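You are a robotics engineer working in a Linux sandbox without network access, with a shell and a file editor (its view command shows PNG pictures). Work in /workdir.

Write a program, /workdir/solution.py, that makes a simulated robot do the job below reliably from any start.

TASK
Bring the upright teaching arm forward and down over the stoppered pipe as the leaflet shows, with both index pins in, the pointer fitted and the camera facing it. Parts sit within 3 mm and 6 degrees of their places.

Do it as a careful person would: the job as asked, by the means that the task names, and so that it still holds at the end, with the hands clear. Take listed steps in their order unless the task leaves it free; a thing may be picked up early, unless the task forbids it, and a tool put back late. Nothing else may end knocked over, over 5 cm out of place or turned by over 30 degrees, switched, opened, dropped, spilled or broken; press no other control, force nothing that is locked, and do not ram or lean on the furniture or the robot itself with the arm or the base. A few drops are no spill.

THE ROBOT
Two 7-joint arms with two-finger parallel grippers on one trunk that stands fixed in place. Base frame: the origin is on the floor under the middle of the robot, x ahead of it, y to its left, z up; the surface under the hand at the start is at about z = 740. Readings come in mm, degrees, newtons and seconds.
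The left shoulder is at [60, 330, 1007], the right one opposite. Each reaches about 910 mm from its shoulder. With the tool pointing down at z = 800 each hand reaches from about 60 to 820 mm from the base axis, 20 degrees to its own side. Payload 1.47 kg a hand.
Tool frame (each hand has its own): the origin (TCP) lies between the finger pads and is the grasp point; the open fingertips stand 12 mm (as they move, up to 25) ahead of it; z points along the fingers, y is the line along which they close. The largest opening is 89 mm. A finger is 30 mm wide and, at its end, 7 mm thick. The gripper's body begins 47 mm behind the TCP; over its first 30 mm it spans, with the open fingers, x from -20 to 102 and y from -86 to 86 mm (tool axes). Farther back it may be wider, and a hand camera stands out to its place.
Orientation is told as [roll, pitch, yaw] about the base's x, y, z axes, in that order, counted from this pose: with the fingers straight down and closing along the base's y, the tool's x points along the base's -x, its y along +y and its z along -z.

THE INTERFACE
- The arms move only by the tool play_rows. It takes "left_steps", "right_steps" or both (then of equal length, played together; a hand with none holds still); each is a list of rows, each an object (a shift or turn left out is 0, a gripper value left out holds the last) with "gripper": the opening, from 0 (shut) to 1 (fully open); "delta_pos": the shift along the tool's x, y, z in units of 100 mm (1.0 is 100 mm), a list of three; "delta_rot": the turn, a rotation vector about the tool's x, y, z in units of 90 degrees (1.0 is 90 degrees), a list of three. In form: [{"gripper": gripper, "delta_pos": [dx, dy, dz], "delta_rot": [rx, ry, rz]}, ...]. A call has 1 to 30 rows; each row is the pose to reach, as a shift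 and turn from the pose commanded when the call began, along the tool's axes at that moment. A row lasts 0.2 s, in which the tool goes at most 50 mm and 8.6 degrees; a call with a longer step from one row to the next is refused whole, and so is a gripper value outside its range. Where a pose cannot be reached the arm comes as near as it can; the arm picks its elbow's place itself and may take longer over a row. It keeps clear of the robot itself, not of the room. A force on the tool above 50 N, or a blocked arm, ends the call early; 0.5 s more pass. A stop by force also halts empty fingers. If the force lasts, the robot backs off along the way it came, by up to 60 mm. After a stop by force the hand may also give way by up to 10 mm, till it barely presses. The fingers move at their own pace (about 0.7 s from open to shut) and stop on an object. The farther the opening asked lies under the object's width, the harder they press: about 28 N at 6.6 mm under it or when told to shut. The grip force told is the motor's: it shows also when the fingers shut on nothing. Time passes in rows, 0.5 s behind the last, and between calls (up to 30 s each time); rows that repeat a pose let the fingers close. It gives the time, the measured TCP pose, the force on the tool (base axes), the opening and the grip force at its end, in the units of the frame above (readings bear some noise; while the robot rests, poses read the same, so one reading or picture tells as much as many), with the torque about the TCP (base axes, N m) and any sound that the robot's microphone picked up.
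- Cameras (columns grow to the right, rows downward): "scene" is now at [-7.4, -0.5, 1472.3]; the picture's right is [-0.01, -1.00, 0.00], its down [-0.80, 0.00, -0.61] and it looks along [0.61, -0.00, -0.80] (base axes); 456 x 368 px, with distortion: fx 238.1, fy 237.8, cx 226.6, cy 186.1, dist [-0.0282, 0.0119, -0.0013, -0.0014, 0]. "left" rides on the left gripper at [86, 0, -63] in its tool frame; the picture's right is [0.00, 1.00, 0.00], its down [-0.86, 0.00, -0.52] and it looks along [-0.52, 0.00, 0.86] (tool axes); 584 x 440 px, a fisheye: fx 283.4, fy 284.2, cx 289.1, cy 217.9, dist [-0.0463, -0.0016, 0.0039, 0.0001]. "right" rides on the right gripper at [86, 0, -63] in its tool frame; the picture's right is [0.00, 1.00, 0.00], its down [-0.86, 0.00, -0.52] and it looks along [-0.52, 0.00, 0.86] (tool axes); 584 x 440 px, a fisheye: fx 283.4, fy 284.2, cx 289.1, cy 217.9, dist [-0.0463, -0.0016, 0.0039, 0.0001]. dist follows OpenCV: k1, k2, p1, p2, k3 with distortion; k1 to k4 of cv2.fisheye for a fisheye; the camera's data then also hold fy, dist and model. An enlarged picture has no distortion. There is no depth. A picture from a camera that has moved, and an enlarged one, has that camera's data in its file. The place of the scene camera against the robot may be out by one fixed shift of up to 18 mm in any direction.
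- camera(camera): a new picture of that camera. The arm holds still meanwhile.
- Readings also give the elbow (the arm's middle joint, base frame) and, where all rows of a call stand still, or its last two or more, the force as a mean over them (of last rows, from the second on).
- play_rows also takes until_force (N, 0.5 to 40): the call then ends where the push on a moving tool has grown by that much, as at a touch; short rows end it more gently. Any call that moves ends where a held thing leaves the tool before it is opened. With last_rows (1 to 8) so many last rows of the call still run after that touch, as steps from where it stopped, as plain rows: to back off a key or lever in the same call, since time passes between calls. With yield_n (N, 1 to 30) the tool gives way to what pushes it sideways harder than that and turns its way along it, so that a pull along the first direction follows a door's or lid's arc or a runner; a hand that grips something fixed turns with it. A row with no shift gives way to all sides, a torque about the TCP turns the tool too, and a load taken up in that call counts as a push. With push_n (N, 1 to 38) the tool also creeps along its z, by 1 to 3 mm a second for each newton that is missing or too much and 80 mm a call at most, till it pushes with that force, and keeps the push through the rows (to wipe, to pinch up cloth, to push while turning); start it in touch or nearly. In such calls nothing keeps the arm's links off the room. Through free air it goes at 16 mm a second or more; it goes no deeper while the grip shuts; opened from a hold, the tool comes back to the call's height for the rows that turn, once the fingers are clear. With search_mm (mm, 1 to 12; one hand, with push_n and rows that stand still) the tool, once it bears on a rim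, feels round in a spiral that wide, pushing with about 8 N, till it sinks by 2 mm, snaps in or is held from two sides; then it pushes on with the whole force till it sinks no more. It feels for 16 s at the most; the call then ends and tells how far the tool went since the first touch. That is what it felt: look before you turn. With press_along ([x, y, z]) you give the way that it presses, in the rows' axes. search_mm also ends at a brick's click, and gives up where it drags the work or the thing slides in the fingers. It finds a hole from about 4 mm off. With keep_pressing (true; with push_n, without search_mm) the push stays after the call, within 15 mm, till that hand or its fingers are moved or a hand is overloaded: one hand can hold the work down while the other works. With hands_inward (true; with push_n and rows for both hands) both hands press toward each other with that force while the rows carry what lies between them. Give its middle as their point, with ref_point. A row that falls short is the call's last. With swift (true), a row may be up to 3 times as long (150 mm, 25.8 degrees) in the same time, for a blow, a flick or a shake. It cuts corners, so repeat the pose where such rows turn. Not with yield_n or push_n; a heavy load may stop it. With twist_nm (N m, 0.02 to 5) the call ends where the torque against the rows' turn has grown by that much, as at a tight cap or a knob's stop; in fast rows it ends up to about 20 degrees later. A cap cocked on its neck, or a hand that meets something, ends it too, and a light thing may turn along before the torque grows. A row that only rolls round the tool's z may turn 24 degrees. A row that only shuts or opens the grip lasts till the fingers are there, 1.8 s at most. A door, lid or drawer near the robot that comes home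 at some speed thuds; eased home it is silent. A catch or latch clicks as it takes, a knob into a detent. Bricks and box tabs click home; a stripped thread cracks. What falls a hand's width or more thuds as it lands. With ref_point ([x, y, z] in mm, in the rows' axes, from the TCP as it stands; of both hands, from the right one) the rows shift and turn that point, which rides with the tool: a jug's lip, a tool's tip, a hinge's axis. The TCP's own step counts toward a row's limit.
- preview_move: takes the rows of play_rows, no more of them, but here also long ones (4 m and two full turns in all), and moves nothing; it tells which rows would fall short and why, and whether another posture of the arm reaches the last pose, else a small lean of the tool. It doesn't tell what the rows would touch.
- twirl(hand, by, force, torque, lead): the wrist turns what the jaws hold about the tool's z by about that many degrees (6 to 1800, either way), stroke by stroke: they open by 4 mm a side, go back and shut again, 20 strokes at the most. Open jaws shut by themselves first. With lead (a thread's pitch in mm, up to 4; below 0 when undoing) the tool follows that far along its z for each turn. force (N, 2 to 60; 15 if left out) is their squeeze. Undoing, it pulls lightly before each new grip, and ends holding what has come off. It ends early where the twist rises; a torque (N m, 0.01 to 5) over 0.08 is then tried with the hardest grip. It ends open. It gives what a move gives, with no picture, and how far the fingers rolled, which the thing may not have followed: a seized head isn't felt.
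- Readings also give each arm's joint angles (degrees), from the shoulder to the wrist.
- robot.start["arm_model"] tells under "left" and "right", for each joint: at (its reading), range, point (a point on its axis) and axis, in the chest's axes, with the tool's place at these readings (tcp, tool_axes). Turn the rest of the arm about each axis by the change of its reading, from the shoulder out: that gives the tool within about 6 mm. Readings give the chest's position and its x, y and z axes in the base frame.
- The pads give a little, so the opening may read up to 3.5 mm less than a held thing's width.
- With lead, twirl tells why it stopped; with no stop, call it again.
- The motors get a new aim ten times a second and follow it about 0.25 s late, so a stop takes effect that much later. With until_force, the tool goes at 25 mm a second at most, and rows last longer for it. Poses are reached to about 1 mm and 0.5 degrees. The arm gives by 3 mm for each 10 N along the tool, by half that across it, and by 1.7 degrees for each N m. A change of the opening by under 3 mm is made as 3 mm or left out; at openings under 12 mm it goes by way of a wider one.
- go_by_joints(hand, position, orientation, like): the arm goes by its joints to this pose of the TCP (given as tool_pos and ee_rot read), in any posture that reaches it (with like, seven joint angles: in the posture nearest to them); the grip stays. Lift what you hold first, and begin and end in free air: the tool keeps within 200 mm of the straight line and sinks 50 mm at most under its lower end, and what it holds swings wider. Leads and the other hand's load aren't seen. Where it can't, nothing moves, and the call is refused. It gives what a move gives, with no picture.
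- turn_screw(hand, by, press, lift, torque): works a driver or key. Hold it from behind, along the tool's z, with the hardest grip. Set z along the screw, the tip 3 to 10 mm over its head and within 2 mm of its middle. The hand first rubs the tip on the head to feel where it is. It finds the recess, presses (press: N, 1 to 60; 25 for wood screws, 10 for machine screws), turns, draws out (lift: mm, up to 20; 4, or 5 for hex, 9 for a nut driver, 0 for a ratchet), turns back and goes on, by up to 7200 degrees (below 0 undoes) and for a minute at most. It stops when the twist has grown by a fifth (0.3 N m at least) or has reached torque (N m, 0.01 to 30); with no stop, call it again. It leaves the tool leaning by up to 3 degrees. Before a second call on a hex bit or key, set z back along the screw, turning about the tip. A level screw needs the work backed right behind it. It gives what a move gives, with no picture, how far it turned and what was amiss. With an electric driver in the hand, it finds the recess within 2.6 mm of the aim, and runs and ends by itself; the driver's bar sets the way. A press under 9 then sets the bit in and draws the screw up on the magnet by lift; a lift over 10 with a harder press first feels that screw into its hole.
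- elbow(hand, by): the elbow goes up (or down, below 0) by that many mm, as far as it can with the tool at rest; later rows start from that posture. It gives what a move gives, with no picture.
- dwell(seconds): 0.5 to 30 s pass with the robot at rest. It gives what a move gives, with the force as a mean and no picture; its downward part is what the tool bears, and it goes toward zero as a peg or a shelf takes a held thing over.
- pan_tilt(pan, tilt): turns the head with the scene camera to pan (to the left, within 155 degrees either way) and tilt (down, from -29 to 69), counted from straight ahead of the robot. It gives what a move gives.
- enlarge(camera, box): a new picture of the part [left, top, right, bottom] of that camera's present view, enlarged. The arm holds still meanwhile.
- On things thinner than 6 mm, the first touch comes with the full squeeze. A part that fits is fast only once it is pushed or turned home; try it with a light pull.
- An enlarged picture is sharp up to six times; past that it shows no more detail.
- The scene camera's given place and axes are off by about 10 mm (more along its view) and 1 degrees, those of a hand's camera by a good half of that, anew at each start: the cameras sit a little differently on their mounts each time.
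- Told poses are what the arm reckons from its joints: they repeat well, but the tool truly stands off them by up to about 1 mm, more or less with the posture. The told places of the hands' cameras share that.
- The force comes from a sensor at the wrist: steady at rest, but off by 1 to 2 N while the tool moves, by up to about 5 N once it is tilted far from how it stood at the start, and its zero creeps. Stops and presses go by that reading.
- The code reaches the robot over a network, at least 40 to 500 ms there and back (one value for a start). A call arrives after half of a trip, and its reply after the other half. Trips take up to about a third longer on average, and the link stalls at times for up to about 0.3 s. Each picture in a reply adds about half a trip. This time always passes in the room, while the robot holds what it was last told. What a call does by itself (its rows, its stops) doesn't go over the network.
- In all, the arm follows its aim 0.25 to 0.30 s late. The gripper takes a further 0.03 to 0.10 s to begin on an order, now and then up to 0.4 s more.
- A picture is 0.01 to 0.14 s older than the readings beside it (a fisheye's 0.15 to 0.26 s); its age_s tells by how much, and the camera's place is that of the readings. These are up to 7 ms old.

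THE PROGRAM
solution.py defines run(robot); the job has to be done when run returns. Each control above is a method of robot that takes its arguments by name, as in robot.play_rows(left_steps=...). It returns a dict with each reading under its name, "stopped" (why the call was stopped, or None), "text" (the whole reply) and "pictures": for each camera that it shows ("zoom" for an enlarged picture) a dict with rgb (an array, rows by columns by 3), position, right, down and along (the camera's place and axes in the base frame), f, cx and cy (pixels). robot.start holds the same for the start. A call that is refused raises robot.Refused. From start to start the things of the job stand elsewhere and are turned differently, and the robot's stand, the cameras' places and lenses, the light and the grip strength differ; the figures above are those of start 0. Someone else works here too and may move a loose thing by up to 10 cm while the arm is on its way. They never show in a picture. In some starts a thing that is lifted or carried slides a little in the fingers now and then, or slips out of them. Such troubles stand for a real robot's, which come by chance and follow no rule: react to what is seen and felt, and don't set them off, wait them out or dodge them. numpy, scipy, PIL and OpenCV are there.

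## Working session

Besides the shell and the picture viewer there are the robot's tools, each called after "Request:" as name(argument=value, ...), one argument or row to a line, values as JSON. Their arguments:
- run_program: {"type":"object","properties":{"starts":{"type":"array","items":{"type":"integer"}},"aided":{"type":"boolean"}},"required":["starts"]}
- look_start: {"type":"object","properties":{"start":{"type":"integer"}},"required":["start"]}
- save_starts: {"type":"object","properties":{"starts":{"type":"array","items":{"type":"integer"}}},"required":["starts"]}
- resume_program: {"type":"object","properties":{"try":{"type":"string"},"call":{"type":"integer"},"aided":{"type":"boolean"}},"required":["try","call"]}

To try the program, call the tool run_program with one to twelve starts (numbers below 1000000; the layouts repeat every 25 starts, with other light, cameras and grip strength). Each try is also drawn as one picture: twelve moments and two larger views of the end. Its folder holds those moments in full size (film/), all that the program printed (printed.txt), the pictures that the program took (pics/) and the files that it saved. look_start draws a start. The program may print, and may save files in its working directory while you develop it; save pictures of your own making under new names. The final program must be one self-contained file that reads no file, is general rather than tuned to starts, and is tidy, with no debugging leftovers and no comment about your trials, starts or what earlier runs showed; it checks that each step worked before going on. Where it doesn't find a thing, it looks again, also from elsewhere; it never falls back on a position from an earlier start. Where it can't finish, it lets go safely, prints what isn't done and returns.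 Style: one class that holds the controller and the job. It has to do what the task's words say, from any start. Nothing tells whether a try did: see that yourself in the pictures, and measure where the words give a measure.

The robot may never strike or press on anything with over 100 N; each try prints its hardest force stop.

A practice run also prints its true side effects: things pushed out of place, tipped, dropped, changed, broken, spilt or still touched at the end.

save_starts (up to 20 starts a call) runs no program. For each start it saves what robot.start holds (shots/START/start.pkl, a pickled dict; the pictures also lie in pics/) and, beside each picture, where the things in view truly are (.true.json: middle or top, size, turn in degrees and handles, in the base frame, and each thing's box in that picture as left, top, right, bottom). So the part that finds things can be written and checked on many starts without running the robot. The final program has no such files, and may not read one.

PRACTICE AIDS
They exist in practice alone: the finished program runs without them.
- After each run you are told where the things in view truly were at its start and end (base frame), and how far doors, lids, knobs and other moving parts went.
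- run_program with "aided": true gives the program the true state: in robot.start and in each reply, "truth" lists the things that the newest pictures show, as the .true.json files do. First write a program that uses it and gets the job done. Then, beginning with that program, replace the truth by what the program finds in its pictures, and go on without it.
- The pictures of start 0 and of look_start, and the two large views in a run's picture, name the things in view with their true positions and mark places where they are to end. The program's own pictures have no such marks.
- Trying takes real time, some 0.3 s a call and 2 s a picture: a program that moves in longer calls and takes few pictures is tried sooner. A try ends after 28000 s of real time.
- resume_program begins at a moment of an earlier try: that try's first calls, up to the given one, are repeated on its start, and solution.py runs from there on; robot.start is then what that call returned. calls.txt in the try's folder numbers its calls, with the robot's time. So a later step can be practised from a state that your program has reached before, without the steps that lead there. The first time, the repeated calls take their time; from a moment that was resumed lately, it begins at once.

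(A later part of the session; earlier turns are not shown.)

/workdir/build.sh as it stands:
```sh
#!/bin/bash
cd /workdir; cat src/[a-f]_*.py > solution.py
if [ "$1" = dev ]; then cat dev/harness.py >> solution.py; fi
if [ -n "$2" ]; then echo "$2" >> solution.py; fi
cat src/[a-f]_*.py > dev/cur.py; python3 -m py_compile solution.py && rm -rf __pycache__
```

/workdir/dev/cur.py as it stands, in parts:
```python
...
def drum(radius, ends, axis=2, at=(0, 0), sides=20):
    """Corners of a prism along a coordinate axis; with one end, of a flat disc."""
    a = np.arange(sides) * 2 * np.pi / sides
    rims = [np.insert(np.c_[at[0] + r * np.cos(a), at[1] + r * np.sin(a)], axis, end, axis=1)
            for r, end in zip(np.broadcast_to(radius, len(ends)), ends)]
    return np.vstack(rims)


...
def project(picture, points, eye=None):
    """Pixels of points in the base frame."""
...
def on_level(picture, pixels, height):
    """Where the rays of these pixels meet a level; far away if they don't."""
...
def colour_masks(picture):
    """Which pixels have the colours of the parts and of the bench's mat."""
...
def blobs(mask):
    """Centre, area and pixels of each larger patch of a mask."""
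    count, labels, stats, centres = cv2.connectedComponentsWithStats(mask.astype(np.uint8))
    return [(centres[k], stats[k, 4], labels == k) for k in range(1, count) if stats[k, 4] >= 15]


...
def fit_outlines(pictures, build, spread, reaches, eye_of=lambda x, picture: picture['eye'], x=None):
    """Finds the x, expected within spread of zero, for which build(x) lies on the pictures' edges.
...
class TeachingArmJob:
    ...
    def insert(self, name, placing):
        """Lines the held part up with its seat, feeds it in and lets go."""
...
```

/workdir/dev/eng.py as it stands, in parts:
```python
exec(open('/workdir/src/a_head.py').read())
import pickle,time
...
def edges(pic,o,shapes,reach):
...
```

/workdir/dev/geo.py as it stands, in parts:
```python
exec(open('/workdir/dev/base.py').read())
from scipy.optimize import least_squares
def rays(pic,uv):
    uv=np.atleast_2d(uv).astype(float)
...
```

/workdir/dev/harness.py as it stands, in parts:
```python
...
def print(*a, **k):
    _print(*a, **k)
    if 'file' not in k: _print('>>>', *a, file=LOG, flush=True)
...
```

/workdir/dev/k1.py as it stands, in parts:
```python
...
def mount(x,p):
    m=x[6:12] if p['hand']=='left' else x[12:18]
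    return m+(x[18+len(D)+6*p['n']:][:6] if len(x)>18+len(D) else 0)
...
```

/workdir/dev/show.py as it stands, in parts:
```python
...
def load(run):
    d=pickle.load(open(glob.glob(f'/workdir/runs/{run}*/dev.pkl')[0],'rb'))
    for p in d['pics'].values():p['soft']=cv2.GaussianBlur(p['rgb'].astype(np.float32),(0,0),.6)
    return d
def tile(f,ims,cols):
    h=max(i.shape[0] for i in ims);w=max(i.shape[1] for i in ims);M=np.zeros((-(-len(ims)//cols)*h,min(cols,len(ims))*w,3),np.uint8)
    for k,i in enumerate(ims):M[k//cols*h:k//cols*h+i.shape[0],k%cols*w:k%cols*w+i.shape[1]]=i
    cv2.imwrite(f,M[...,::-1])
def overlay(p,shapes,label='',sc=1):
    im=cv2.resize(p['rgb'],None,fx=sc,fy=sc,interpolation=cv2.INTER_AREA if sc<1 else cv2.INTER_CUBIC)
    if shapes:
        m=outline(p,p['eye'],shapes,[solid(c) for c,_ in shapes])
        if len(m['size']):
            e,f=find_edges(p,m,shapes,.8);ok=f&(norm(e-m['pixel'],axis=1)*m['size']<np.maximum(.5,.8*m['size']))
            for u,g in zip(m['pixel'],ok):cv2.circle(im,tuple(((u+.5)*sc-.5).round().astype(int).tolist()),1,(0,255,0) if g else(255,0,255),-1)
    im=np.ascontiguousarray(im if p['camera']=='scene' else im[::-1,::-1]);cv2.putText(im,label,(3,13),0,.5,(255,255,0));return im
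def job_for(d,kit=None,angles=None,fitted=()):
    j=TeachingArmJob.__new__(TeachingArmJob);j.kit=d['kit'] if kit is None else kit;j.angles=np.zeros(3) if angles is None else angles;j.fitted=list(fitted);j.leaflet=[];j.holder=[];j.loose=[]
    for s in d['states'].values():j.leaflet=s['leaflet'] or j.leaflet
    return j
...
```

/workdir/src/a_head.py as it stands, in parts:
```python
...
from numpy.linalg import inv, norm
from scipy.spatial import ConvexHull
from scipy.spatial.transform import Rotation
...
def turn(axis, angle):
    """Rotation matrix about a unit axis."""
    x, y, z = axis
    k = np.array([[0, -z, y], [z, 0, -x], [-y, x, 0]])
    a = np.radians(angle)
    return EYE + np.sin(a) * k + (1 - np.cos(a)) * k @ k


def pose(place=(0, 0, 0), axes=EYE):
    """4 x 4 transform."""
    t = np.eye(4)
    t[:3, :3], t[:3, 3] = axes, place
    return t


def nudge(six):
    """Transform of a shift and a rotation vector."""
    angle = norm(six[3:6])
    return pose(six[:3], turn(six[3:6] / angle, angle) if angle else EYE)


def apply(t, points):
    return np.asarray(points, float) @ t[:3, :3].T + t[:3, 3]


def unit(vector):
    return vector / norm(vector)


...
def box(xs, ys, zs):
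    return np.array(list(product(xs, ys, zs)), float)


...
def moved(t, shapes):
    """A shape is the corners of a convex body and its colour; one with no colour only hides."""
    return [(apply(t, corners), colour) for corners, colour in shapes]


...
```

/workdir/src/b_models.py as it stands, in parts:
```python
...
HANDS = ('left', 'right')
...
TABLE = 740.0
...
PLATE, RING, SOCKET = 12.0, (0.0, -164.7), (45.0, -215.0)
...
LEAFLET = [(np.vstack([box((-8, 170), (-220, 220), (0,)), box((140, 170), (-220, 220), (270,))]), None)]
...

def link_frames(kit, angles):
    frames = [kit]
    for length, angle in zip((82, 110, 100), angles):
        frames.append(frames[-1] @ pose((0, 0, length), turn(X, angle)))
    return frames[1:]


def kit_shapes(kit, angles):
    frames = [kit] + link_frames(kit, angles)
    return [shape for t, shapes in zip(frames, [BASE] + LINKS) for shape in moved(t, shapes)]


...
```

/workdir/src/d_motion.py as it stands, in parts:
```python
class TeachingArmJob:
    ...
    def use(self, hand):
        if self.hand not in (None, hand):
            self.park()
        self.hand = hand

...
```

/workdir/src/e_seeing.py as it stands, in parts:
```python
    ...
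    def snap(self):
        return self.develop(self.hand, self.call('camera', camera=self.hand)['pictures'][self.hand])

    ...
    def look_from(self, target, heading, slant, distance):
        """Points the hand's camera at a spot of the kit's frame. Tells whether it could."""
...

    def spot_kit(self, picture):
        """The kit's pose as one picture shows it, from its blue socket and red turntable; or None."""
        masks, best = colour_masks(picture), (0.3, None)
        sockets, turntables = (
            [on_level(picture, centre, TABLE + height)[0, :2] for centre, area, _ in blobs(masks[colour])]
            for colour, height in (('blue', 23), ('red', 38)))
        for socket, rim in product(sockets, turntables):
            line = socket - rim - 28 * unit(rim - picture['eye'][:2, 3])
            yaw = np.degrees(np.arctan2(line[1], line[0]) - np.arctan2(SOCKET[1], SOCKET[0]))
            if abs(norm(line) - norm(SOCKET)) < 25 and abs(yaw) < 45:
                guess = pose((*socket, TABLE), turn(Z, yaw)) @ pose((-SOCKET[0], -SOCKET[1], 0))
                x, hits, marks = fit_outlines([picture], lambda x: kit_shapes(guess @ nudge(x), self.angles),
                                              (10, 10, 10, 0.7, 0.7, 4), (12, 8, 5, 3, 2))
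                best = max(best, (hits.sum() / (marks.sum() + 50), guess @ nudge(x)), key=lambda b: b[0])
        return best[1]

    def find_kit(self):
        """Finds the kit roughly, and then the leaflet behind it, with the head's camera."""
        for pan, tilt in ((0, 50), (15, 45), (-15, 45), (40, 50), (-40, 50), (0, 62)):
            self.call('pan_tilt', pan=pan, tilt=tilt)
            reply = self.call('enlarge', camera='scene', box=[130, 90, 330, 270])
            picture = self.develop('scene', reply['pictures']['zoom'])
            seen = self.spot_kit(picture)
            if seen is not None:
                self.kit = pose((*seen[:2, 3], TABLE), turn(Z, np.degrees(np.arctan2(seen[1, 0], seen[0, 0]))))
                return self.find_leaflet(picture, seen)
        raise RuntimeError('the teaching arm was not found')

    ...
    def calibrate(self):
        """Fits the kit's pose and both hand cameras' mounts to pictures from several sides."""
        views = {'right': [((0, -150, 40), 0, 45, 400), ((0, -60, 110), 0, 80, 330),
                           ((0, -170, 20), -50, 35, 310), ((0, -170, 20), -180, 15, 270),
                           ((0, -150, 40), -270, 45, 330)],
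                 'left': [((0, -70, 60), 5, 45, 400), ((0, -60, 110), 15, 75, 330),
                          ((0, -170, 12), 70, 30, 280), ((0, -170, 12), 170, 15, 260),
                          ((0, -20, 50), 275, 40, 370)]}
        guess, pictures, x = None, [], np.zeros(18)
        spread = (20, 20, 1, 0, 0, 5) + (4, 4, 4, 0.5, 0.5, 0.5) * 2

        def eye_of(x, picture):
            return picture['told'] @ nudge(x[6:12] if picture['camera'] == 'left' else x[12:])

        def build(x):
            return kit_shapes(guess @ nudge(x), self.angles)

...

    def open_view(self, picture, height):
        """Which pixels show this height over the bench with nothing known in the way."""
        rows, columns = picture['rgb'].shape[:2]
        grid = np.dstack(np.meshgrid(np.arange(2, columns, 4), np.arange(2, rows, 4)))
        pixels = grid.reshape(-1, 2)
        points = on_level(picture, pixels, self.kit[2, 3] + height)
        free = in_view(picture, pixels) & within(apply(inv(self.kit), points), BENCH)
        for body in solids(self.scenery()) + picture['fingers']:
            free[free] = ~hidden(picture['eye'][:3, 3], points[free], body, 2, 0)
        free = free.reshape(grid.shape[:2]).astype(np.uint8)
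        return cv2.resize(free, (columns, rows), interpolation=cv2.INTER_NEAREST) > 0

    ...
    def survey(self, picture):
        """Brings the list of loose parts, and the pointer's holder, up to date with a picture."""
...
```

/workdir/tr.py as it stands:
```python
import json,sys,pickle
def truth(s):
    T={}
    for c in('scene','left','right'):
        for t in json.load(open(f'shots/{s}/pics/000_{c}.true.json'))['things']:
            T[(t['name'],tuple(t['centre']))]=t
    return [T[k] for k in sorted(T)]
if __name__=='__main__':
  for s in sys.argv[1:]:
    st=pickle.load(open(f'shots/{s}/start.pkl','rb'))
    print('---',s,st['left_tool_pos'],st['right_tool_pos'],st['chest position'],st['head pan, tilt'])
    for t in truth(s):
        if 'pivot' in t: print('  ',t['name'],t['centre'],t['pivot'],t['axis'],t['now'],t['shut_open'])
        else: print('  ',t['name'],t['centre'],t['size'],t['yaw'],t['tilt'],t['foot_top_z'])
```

View /workdir/m.png

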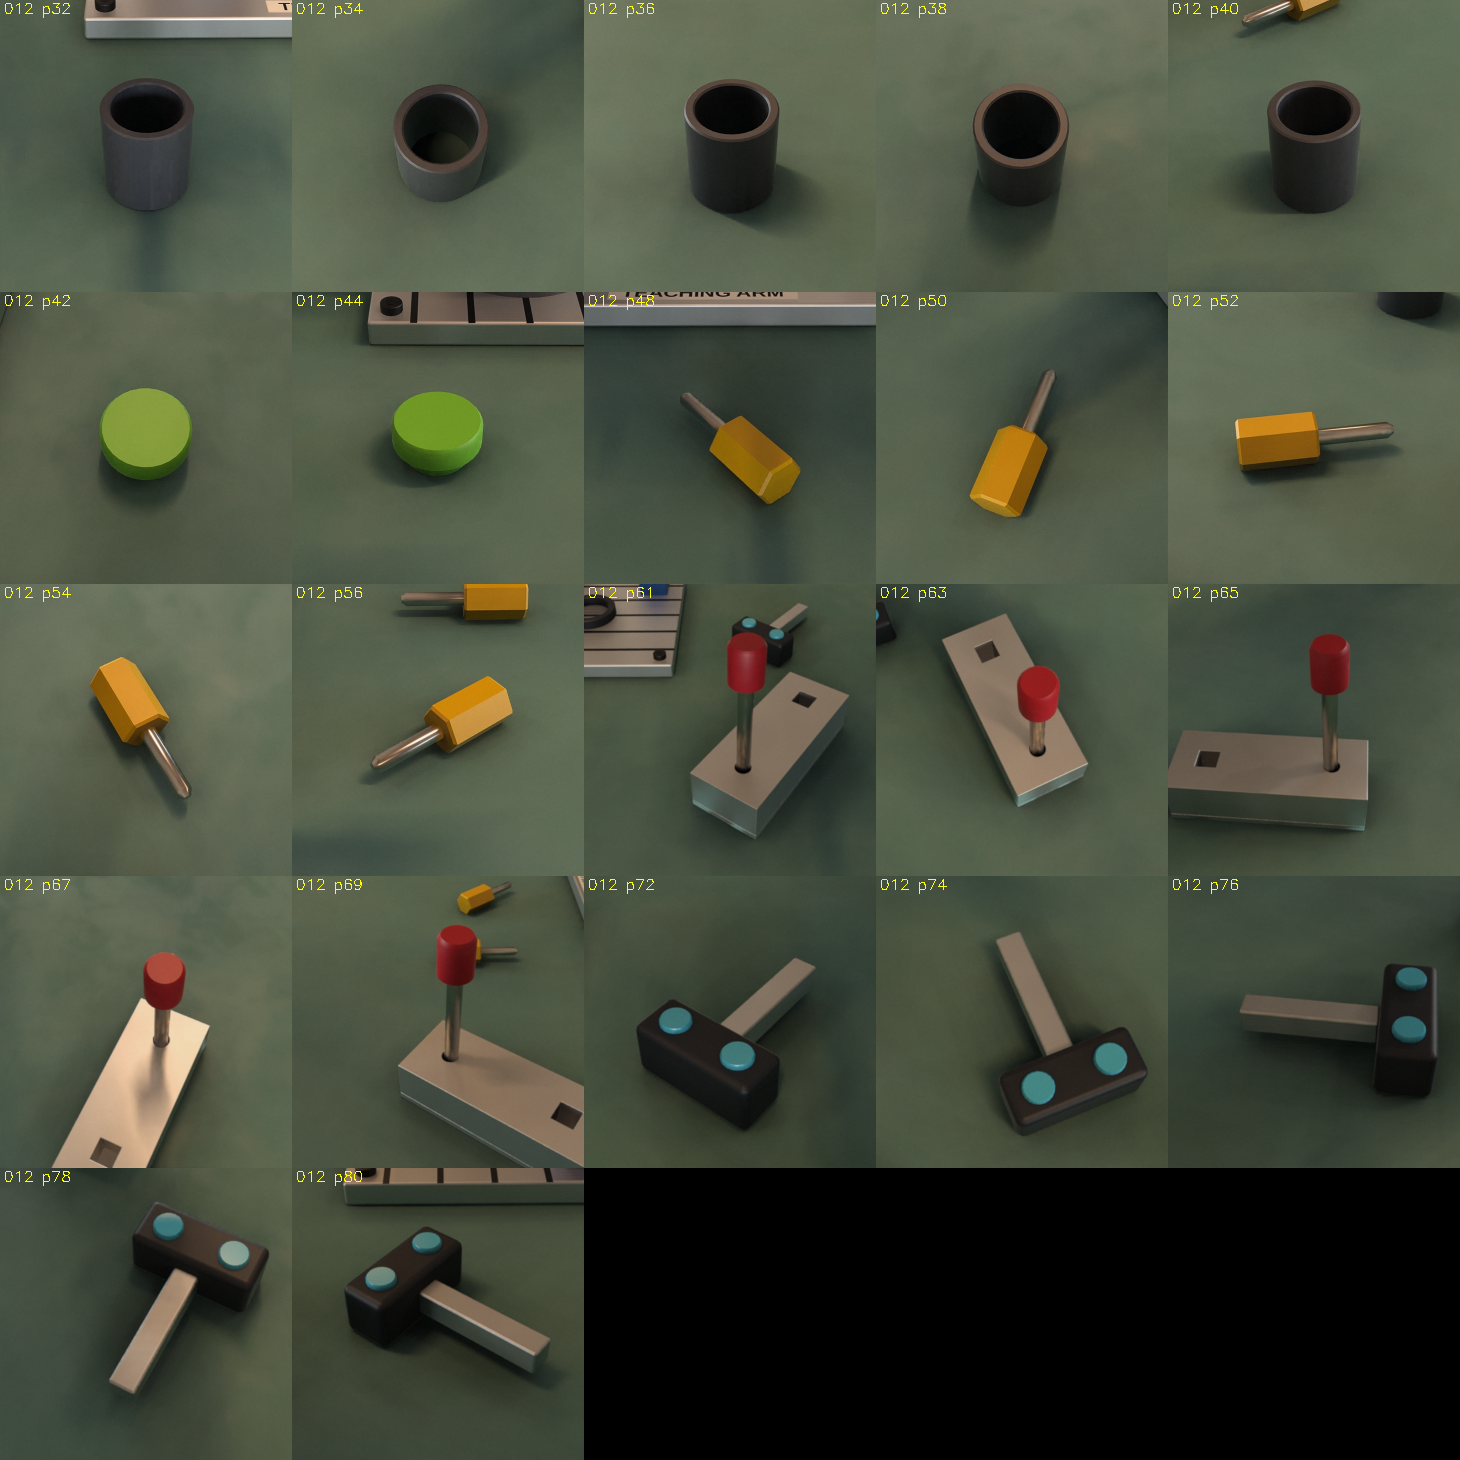

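```bash
cd /workdir; python3 tr.py 0 1 2 3 4 5 6 7 8 9 10 11 | grep -E 'mast|holder|teach pointer' | cut -c1-120; python3 dev/show.py 012 s.75 c3 k8 k10 k13 k15 k20 k22 k24 k26 k29
```

```text
   mast camera [401.0, -145.0, 752.0] [24.0, 48.0, 70.0] -157.0 90 [740.0, 764.0]
   teach pointer [659.0, -262.0, 797.0] [18.0, 18.0, 105.0] -83.0 1 [744.0, 849.0]
   mast camera [605.0, -164.0, 752.0] [24.0, 48.0, 70.0] 142.0 90 [740.0, 764.0]
   teach pointer [439.0, -132.0, 797.0] [18.0, 18.0, 105.0] -125.0 1 [744.0, 849.0]
   tool holder [466.0, -151.0, 754.0] [44.0, 110.0, 28.0] -125.0 0 [740.0, 768.0]
   mast camera [466.0, -147.0, 752.0] [24.0, 48.0, 70.0] -15.0 90 [740.0, 764.0]
   teach pointer [607.0, -318.0, 797.0] [18.0, 18.0, 105.0] -70.0 1 [744.0, 849.0]
   mast camera [409.0, -150.0, 775.0] [24.0, 48.0, 70.0] -79.0 0 [740.0, 810.0]
   teach pointer [514.0, -317.0, 797.0] [18.0, 18.0, 105.0] -65.0 1 [744.0, 849.0]
   tool holder [545.0, -303.0, 754.0] [44.0, 110.0, 28.0] -65.0 0 [740.0, 768.0]
   mast camera [678.0, -209.0, 752.0] [24.0, 48.0, 70.0] -3.0 90 [740.0, 764.0]
   teach pointer [530.0, -140.0, 797.0] [18.0, 18.0, 105.0] -115.0 1 [744.0, 849.0]
   tool holder [560.0, -154.0, 754.0] [44.0, 110.0, 28.0] -115.0 0 [740.0, 768.0]
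   mast camera [485.0, -162.0, 775.0] [24.0, 48.0, 70.0] -76.0 0 [740.0, 810.0]
   teach pointer [663.0, -220.0, 797.0] [18.0, 18.0, 105.0] -83.0 1 [744.0, 849.0]
   tool holder [697.0, -217.0, 754.0] [44.0, 110.0, 28.0] -83.0 0 [740.0, 768.0]
   mast camera [466.0, -83.0, 752.0] [24.0, 48.0, 70.0] 21.0 90 [740.0, 764.0]
   teach pointer [498.0, -205.0, 797.0] [18.0, 18.0, 105.0] -67.0 1 [744.0, 849.0]
   tool holder [530.0, -192.0, 754.0] [44.0, 110.0, 28.0] -67.0 0 [740.0, 768.0]
   mast camera [465.0, -205.0, 752.0] [24.0, 48.0, 70.0] -68.0 90 [740.0, 764.0]
   teach pointer [543.0, -249.0, 797.0] [18.0, 18.0, 105.0] -94.0 1 [744.0, 849.0]
   tool holder [576.0, -252.0, 754.0] [44.0, 110.0, 28.0] -94.0 0 [740.0, 768.0]
   mast camera [508.0, -184.0, 752.0] [24.0, 48.0, 70.0] -98.0 90 [740.0, 764.0]
   teach pointer [605.0, -119.0, 797.0] [18.0, 18.0, 105.0] -90.0 1 [744.0, 849.0]
   tool holder [639.0, -119.0, 754.0] [44.0, 110.0, 28.0] -90.0 0 [740.0, 768.0]
   mast camera [678.0, -274.0, 752.0] [24.0, 48.0, 70.0] 43.0 90 [740.0, 764.0]
   teach pointer [524.0, -294.0, 797.0] [18.0, 18.0, 105.0] -68.0 1 [744.0, 849.0]
   mast camera [504.0, -195.0, 752.0] [24.0, 48.0, 70.0] 145.0 90 [740.0, 764.0]
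   teach pointer [541.0, -238.0, 797.0] [18.0, 18.0, 105.0] -64.0 1 [744.0, 849.0]
   tool holder [572.0, -224.0, 754.0] [44.0, 110.0, 28.0] -64.0 0 [740.0, 768.0]
   mast camera [403.0, -139.0, 775.0] [24.0, 48.0, 70.0] -131.0 0 [740.0, 810.0]
   teach pointer [561.0, -174.0, 797.0] [18.0, 18.0, 105.0] -128.0 1 [744.0, 849.0]
   tool holder [587.0, -195.0, 754.0] [44.0, 110.0, 28.0] -128.0 0 [740.0, 768.0]
```

View /workdir/m.png

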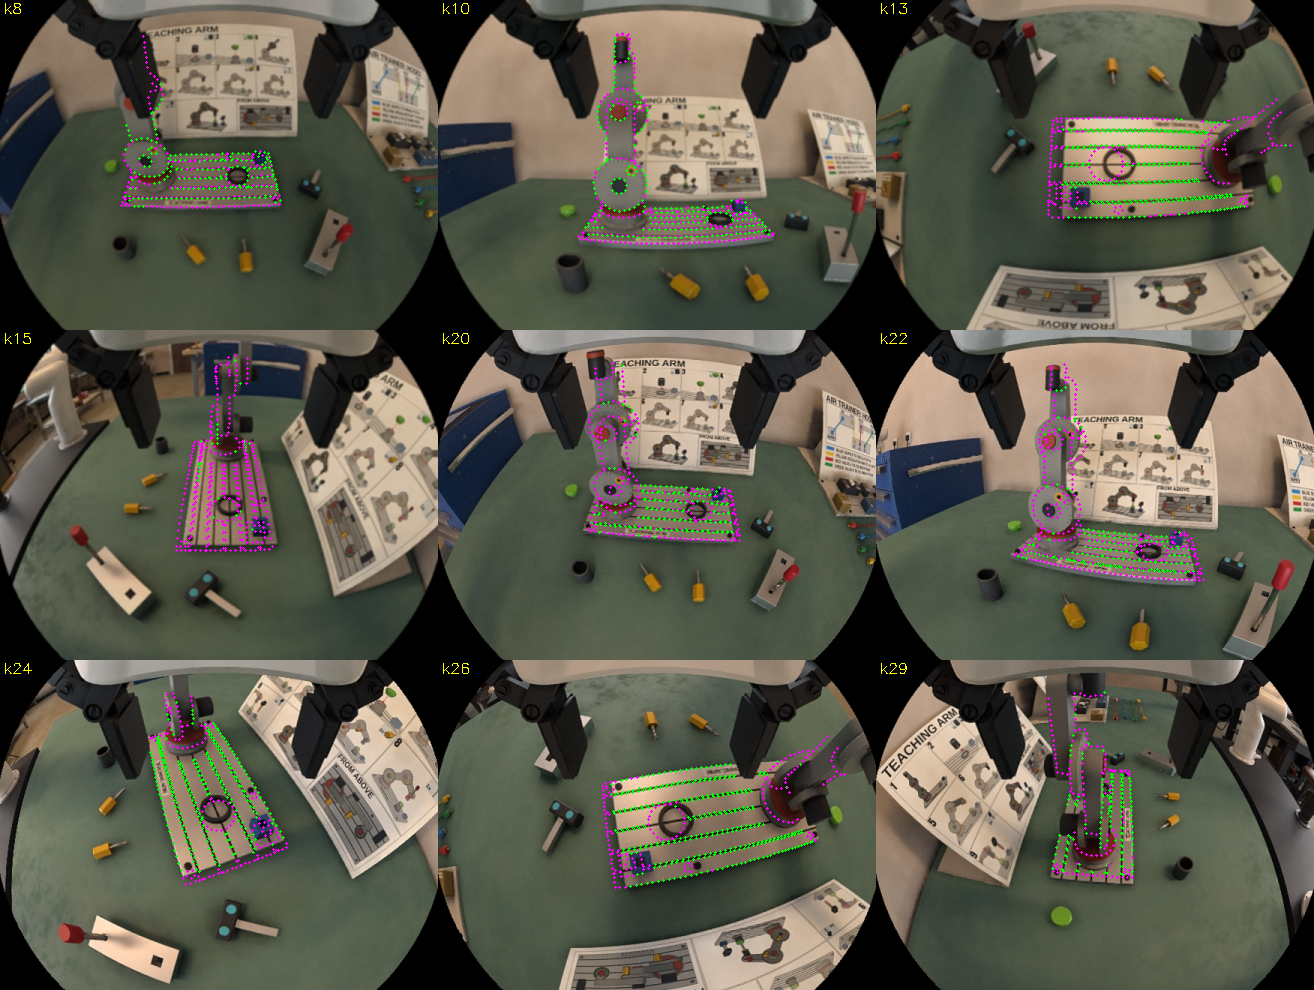

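```bash
cd /workdir; python3 - <<'E'
s=open('src/e_seeing.py').read()
a=s.index("    def spot_kit"); b=s.index("    def find_kit")
s=s[:a]+'''    def spot_kit(self, picture):
        """The kit's pose as one picture shows it, or None.

        The fit starts from the blue socket and the red turntable, and from where the kit is thought to be.
        """
        masks, best = colour_masks(picture), (0.4, None)
        guesses = [] if self.kit is None else [self.kit @ pose((0, y, 0)) for y in (0, -10, 10)]
        sockets, turntables = (
            [on_level(picture, centre, TABLE + height)[0, :2] for centre, area, _ in blobs(masks[colour])]
            for colour, height in (('blue', 23), ('red', 38)))
        for socket, rim in product(sockets, turntables):
            line = socket - rim - 28 * unit(rim - picture['eye'][:2, 3])
            yaw = np.degrees(np.arctan2(line[1], line[0]) - np.arctan2(SOCKET[1], SOCKET[0]))
            if abs(norm(line) - norm(SOCKET)) < 25 and abs(yaw) < 45:
                guesses.append(pose((*socket, TABLE), turn(Z, yaw)) @ pose((-SOCKET[0], -SOCKET[1], 0)))
        for guess in guesses:
            x, hits, marks = fit_outlines([picture], lambda x: kit_shapes(guess @ nudge(x), self.angles),
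                                          (10, 10, 10, 0.7, 0.7, 4), (12, 8, 5, 3, 2))
            best = max(best, (hits.sum() / (marks.sum() + 50), guess @ nudge(x)), key=lambda b: b[0])
        return best[1]

'''+s[b:]
s=s.replace("self.kit = pose((*seen[:2, 3], TABLE), turn(Z, np.degrees(np.arctan2(seen[1, 0], seen[0, 0]))))\n                return","self.kit = levelled(seen)\n                return")
a=s.index("        guess, pictures, x = None"); b=s.index("    def open_view")
s=s[:a]+'''        sightings = []
        for hand in views:
            self.use(hand)
            for view in views[hand]:
                if self.look_from(*view):
                    picture = self.snap()
                    seen = self.spot_kit(picture)
                    if seen is not None:
                        sightings.append((picture, picture['told'] @ inv(picture['eye']) @ seen))
                        self.reconcile(sightings, (2,))
            if sum(picture['camera'] == hand for picture, _ in sightings) < 3:
                raise RuntimeError(f'the {hand} hand did not get a good look at the teaching arm')
        if self.reconcile(sightings, (3, 2, 1.5, 1)) < 0.5:
            raise RuntimeError('the pictures do not agree on where the teaching arm is')
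        for picture, _ in sightings:
            picture['eye'] = picture['told'] @ nudge(self.mount[picture['camera']])
            self.survey(picture)

    def reconcile(self, sightings, reaches):
        """Finds the kit's pose and the mounts that explain where each picture shows the kit.

        Gives the share of the kit's outlines that then lies on edges.
        """
        guess, pictures = levelled(self.kit), [picture for picture, _ in sightings]
        spread = np.array((20, 20, 1, 0, 0, 5) + (4, 4, 4, 0.5, 0.5, 0.5) * 2)
        landmarks = np.vstack([box((-60, 60), (-220, 40), (PLATE,)), [(0, 0, 100)]])

        def eye_of(x, picture):
            return picture['told'] @ nudge(x[6:12] if picture['camera'] == 'left' else x[12:])

        def misses(scaled):
            x = scaled * spread
            return np.concatenate([scaled] + [
                (project(picture, apply(guess @ nudge(x), landmarks), eye_of(x, picture))
                 - project(picture, apply(seen, landmarks), picture['told'])).ravel() for picture, seen in sightings])

        x = least_squares(misses, np.zeros(18), loss='soft_l1', f_scale=2).x * spread
        x, hits, marks = fit_outlines(pictures, lambda x: kit_shapes(guess @ nudge(x), self.angles),
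                                      spread, reaches, eye_of, x)
        self.kit, self.mount['left'], self.mount['right'] = guess @ nudge(x), x[6:12], x[12:]
        self.leaflet = moved(self.kit @ self.leaflet_place, LEAFLET)
        return hits.sum() / marks.sum()

'''+s[b:]
open('src/e_seeing.py','w').write(s)
s=open('src/a_head.py').read()
s=s.replace("from scipy.spatial import ConvexHull","from scipy.optimize import least_squares\nfrom scipy.spatial import ConvexHull")
open('src/a_head.py','w').write(s)
s=open('src/b_models.py').read()
s=s.replace("def link_frames","""def levelled(kit):
    \"\"\"A pose set down flat on the table.\"\"\"
    return pose((*kit[:2, 3], TABLE), turn(Z, np.degrees(np.arctan2(kit[1, 0], kit[0, 0]))))


def link_frames""")
open('src/b_models.py','w').write(s)
E
./build.sh
cat > dev/t_cal.py <<'E'
import sys,time;sys.path.insert(0,'/workdir/dev')
from show import *
def recal(run,verbose=True):
    d=load(run);j=job_for(d);j.mount={c:np.zeros(6) for c in(*HANDS,'scene')};j.kit=None
    j.kit=levelled(j.spot_kit(d['pics'][6]));j.leaflet_place=pose((140,-126,0));S=[]
    for n,p in d['pics'].items():
        if 6<n<31 and p.get('model')=='fisheye':
            t0=time.time();p['eye']=p['told']@nudge(j.mount[p['camera']]);seen=j.spot_kit(p)
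            if seen is None:print(n,'none');continue
            S.append((p,p['told']@inv(p['eye'])@seen));sh=j.reconcile(S,(2,))
            if verbose:print(n,S[-1][1][:3,3],'->',j.kit[:3,3],j.mount[p['camera']],'%.2f %.1fs'%(sh,time.time()-t0))
    print(j.reconcile(S,(3,2,1.5,1)),j.kit[:3,3],j.kit[1,0]*57.3,j.mount)
    for p in d['pics'].values():p['eye']=p['told']@nudge(j.mount[p['camera']])
    d['kit']=j.kit;return d,j
if __name__=='__main__':
    for r in sys.argv[1:]:recal(r)
E
python3 dev/t_cal.py 011 012
```

```text
8 [628.72 146.88 737.26] -> [627.85 148.17 739.95] [ 0.62  0.73 -0.31 -0.08  0.09  0.05] 0.51 0.4s
10 none
13 [618.36 170.15 737.09] -> [621.1  158.77 739.82] [ 7.26 -1.82 -4.06  0.04  0.7   0.04] 0.68 0.4s
15 [635.96 161.52 738.08] -> [621.7  159.04 739.76] [ 6.94 -2.43 -4.31 -0.05  0.82  0.17] 0.72 0.4s
20 [630.83 160.32 740.54] -> [621.94 159.03 739.75] [-1.23 -3.34 -2.22  0.47 -0.12  0.1 ] 0.70 0.5s
24 [630.45 159.52 744.4 ] -> [621.99 159.02 739.86] [-1.17 -3.45 -3.95  0.44 -0.14  0.12] 0.69 0.5s
28 [622.55 167.29 739.7 ] -> [621.94 159.4  739.56] [-0.74 -3.99 -4.42  0.4  -0.15  0.11] 0.74 0.5s
30 [615.09 161.2  735.03] -> [622.02 159.8  739.8 ] [-0.16 -2.56 -5.27  0.54 -0.24  0.06] 0.74 0.6s
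0.7500816726559948 [622.17 159.62 739.74] 0.3127618665753495 {'left': array([-0.64, -3.05, -5.18,  0.47, -0.19,  0.06]), 'right': array([ 6.63, -2.41, -4.63,  0.04,  0.8 ,  0.16]), 'scene': array([0., 0., 0., 0., 0., 0.])}
8 [626.81 145.82 737.24] -> [625.98 147.28 739.96] [ 0.72  0.65 -0.27 -0.07  0.11  0.07] 0.49 0.4s
10 [627.52 146.12 740.62] -> [623.76 147.04 740.17] [ 0.15 -1.39 -2.98  0.01  0.08  0.28] 0.49 0.4s
13 [618.52 169.34 737.34] -> [621.81 158.21 739.93] [ 7.25 -2.12 -4.54 -0.03  0.7   0.2 ] 0.61 0.4s
15 [635.82 163.26 738.06] -> [622.12 158.47 739.74] [ 6.82 -2.75 -4.5  -0.11  0.83  0.25] 0.64 0.4s
20 [630.15 162.71 740.63] -> [622.15 158.49 739.74] [-1.53 -3.44 -1.7   0.45 -0.1   0.16] 0.65 0.5s
22 [629.45 162.91 744.29] -> [622.16 158.52 739.8 ] [-1.44 -3.75 -4.23  0.42 -0.14  0.2 ] 0.66 0.5s
24 [622.41 167.55 739.62] -> [622.13 158.75 739.58] [-1.04 -4.36 -4.73  0.38 -0.17  0.16] 0.72 0.5s
26 [614.95 161.19 735.24] -> [622.28 159.04 739.68] [-0.43 -2.64 -5.25  0.55 -0.26  0.12] 0.70 0.6s
29 [624.4  151.92 739.78] -> [621.9  159.59 740.02] [ 0.05 -2.29 -5.47  0.56 -0.27  0.09] 0.69 0.4s
0.6961992136304063 [621.85 158.96 739.94] 0.32196852165635614 {'left': array([-0.18, -2.23, -5.37,  0.59, -0.26,  0.06]), 'right': array([ 6.69, -3.03, -4.41, -0.16,  0.86,  0.17]), 'scene': array([0., 0., 0., 0., 0., 0.])}
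```

```bash
cd /workdir; cat > dev/t_dim.py <<'E'
import sys,time;sys.path.insert(0,'/workdir/dev')
from t_cal import *
d,j=recal('012',False)
def cham(r,z0,z1,c,sides=24): return drum((r-c,r,r,r-c),(z0,z0+c,z1-c,z1),sides=sides)
def rbox(h,z,c):
    return np.vstack([box((-h[0]+c*(k!=0),h[0]-c*(k!=0)),(-h[1]+c*(k!=1),h[1]-c*(k!=1)),(z[0]+c*(k!=2),z[1]-c*(k!=2))) for k in range(3)])
M={'pipe':(dict(R=15.5,r=12.3,H=36,c=.5),lambda R,r,H,c:[(cham(R,0,H,c),'grey'),(drum(r,(H+.05,),sides=24),'dark')],(0,0)),
 'stopper':(dict(R=16,r=11.5,r0=10.5,h=8,H=17,c=.5),lambda R,r,r0,h,H,c:[(drum((r0,r),(0,h),sides=24),'lime'),(cham(R,h,H,c),'lime')],(0,0)),
 'pin':(dict(r0=1.5,t=3,r=3,h=28,R=9.24,c=1,H=56),lambda r0,t,r,h,R,c,H:[(drum((r0,r,r),(0,t,h)),'plain'),(cham(R,h,H,c,6),'yellow')],(90,0)),
 'pointer':(dict(r=3.5,h=83,R=9,c=1.5,H=105),lambda r,h,R,c,H:[(drum(r,(26,h)),'plain'),(cham(R,h,H,c),'red')],(0,0)),
 'camera':(dict(m=5,h=50,a=24,b=11,H=70,c=1.5,lx=14,lz=60,lr=6,ly=13),lambda m,h,a,b,H,c,lx,lz,lr,ly:[(box((-m,m),(-m,m),(0,h)),'plain'),(rbox((a,b),(h,H),c),'dark'),*((drum(lr,(b,ly),1,(x,lz),16),'cyan') for x in(-lx,lx))],(90,0))}
ims=[]
for kind,(P,f,rest) in M.items():
    S=[s for s in d['shots'] if s[0]==kind];pics=[d['pics'][s[1]] for s in S];t=S[0][2]
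    p0=np.array(list(P.values()),float);H=P['H'];best=None
    for yaw in ([0] if rest[0]==0 else [t['yaw']+k for k in(0,90,180,270)]):
        A=turn(Z,yaw)@turn(X,rest[0]);pl=pose(np.array(t['centre'],float),A)@pose((0,-1*(kind=='camera'),-H/2))
        def build(x):return moved(pl@pose((0,0,H/2))@nudge(x)@pose((0,0,-H/2)),f(*(p0+x[6:6+len(p0)])))
        def eye_of(x,p):
            k=[q['n'] for q in pics].index(p['n']);return pose(x[6+len(p0)+3*k:][:3])@p['eye']
        sp=np.r_[2,2,2,2,2,3*(kind in('pin','camera')),np.zeros(len(p0)),np.full(3*len(pics),.4)]
        x,h,m=fit_outlines(pics,build,sp,(4,2.5,1.5),eye_of)
        if best is None or h.sum()/m.sum()>best[0]:best=(h.sum()/m.sum(),x,pl)
    _,x,pl=best;sp[6:6+len(p0)]=1
    x,h,m=fit_outlines(pics,build,sp,(1.5,1,1,.7,.7),eye_of,x)
    print(kind,dict(zip(P,(p0+x[6:6+len(p0)]).round(2).tolist())),x[:6],h/m,'eye',x[6+len(p0):])
    for p in pics[:3]:
        q=dict(p,eye=eye_of(x,p));im=overlay(q,build(x),kind,1);ims.append(im[120:470,120:470])
tile('/workdir/m.png',ims,5)
E
python3 dev/t_dim.py
```

```text
0.6961992136304063 [621.85 158.96 739.94] 0.32196852165635614 {'left': array([-0.18, -2.23, -5.37,  0.59, -0.26,  0.06]), 'right': array([ 6.69, -3.03, -4.41, -0.16,  0.86,  0.17]), 'scene': array([0., 0., 0., 0., 0., 0.])}
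pipe {'R': 15.49, 'r': 12.5, 'H': 35.31, 'c': -0.43} [-0.39 -0.25  1.06  0.15 -0.27  0.  ] [0.89 0.98] eye [-0.19  0.39 -0.22 -0.24  0.2  -0.03 -0.41 -0.14  0.11  0.11 -0.43 -0.05  0.75 -0.01  0.14]
stopper {'R': 15.95, 'r': 11.5, 'r0': 10.38, 'h': 8.0, 'H': 17.12, 'c': 0.54} [-0.88  0.15  1.03 -0.47 -0.27  0.  ] [1.   0.94] eye [-0.08 -0.08  0.08  0.11  0.08 -0.12]
pin {'r0': 1.16, 't': 3.0, 'r': 2.64, 'h': 27.95, 'R': 9.5, 'c': 1.01, 'H': 55.87} [-0.44  1.3   0.18 -0.32  0.48 -0.08] [0.64 0.95] eye [-0.04  0.5  -0.14 -0.21 -0.06 -0.01 -0.2  -0.11 -0.01  0.09 -0.25  0.03  0.38 -0.08  0.09]
pointer {'r': 3.81, 'h': 82.92, 'R': 8.92, 'c': 1.41, 'H': 105.03} [ 0.78 -0.3  -0.28  0.55  1.21  0.  ] [0.61 0.59] eye [ 0.   -0.22  0.01  0.16  0.09 -0.   -0.21  0.13  0.    0.    0.   -0.    0.01  0.01  0.01]
camera {'m': 4.7, 'h': 49.86, 'a': 23.54, 'b': 10.67, 'H': 69.09, 'c': 1.69, 'lx': 12.93, 'lz': 59.51, 'lr': 5.42, 'ly': 12.47} [ 1.2   0.81 -0.02 -0.23  0.27 -0.09] [0.87 0.79 1.   1.  ] eye [-0.13 -1.02 -0.11 -0.9  -0.21  0.05 -0.62  0.31  0.25  0.48  0.94 -0.07  1.2   0.01 -0.15]
```

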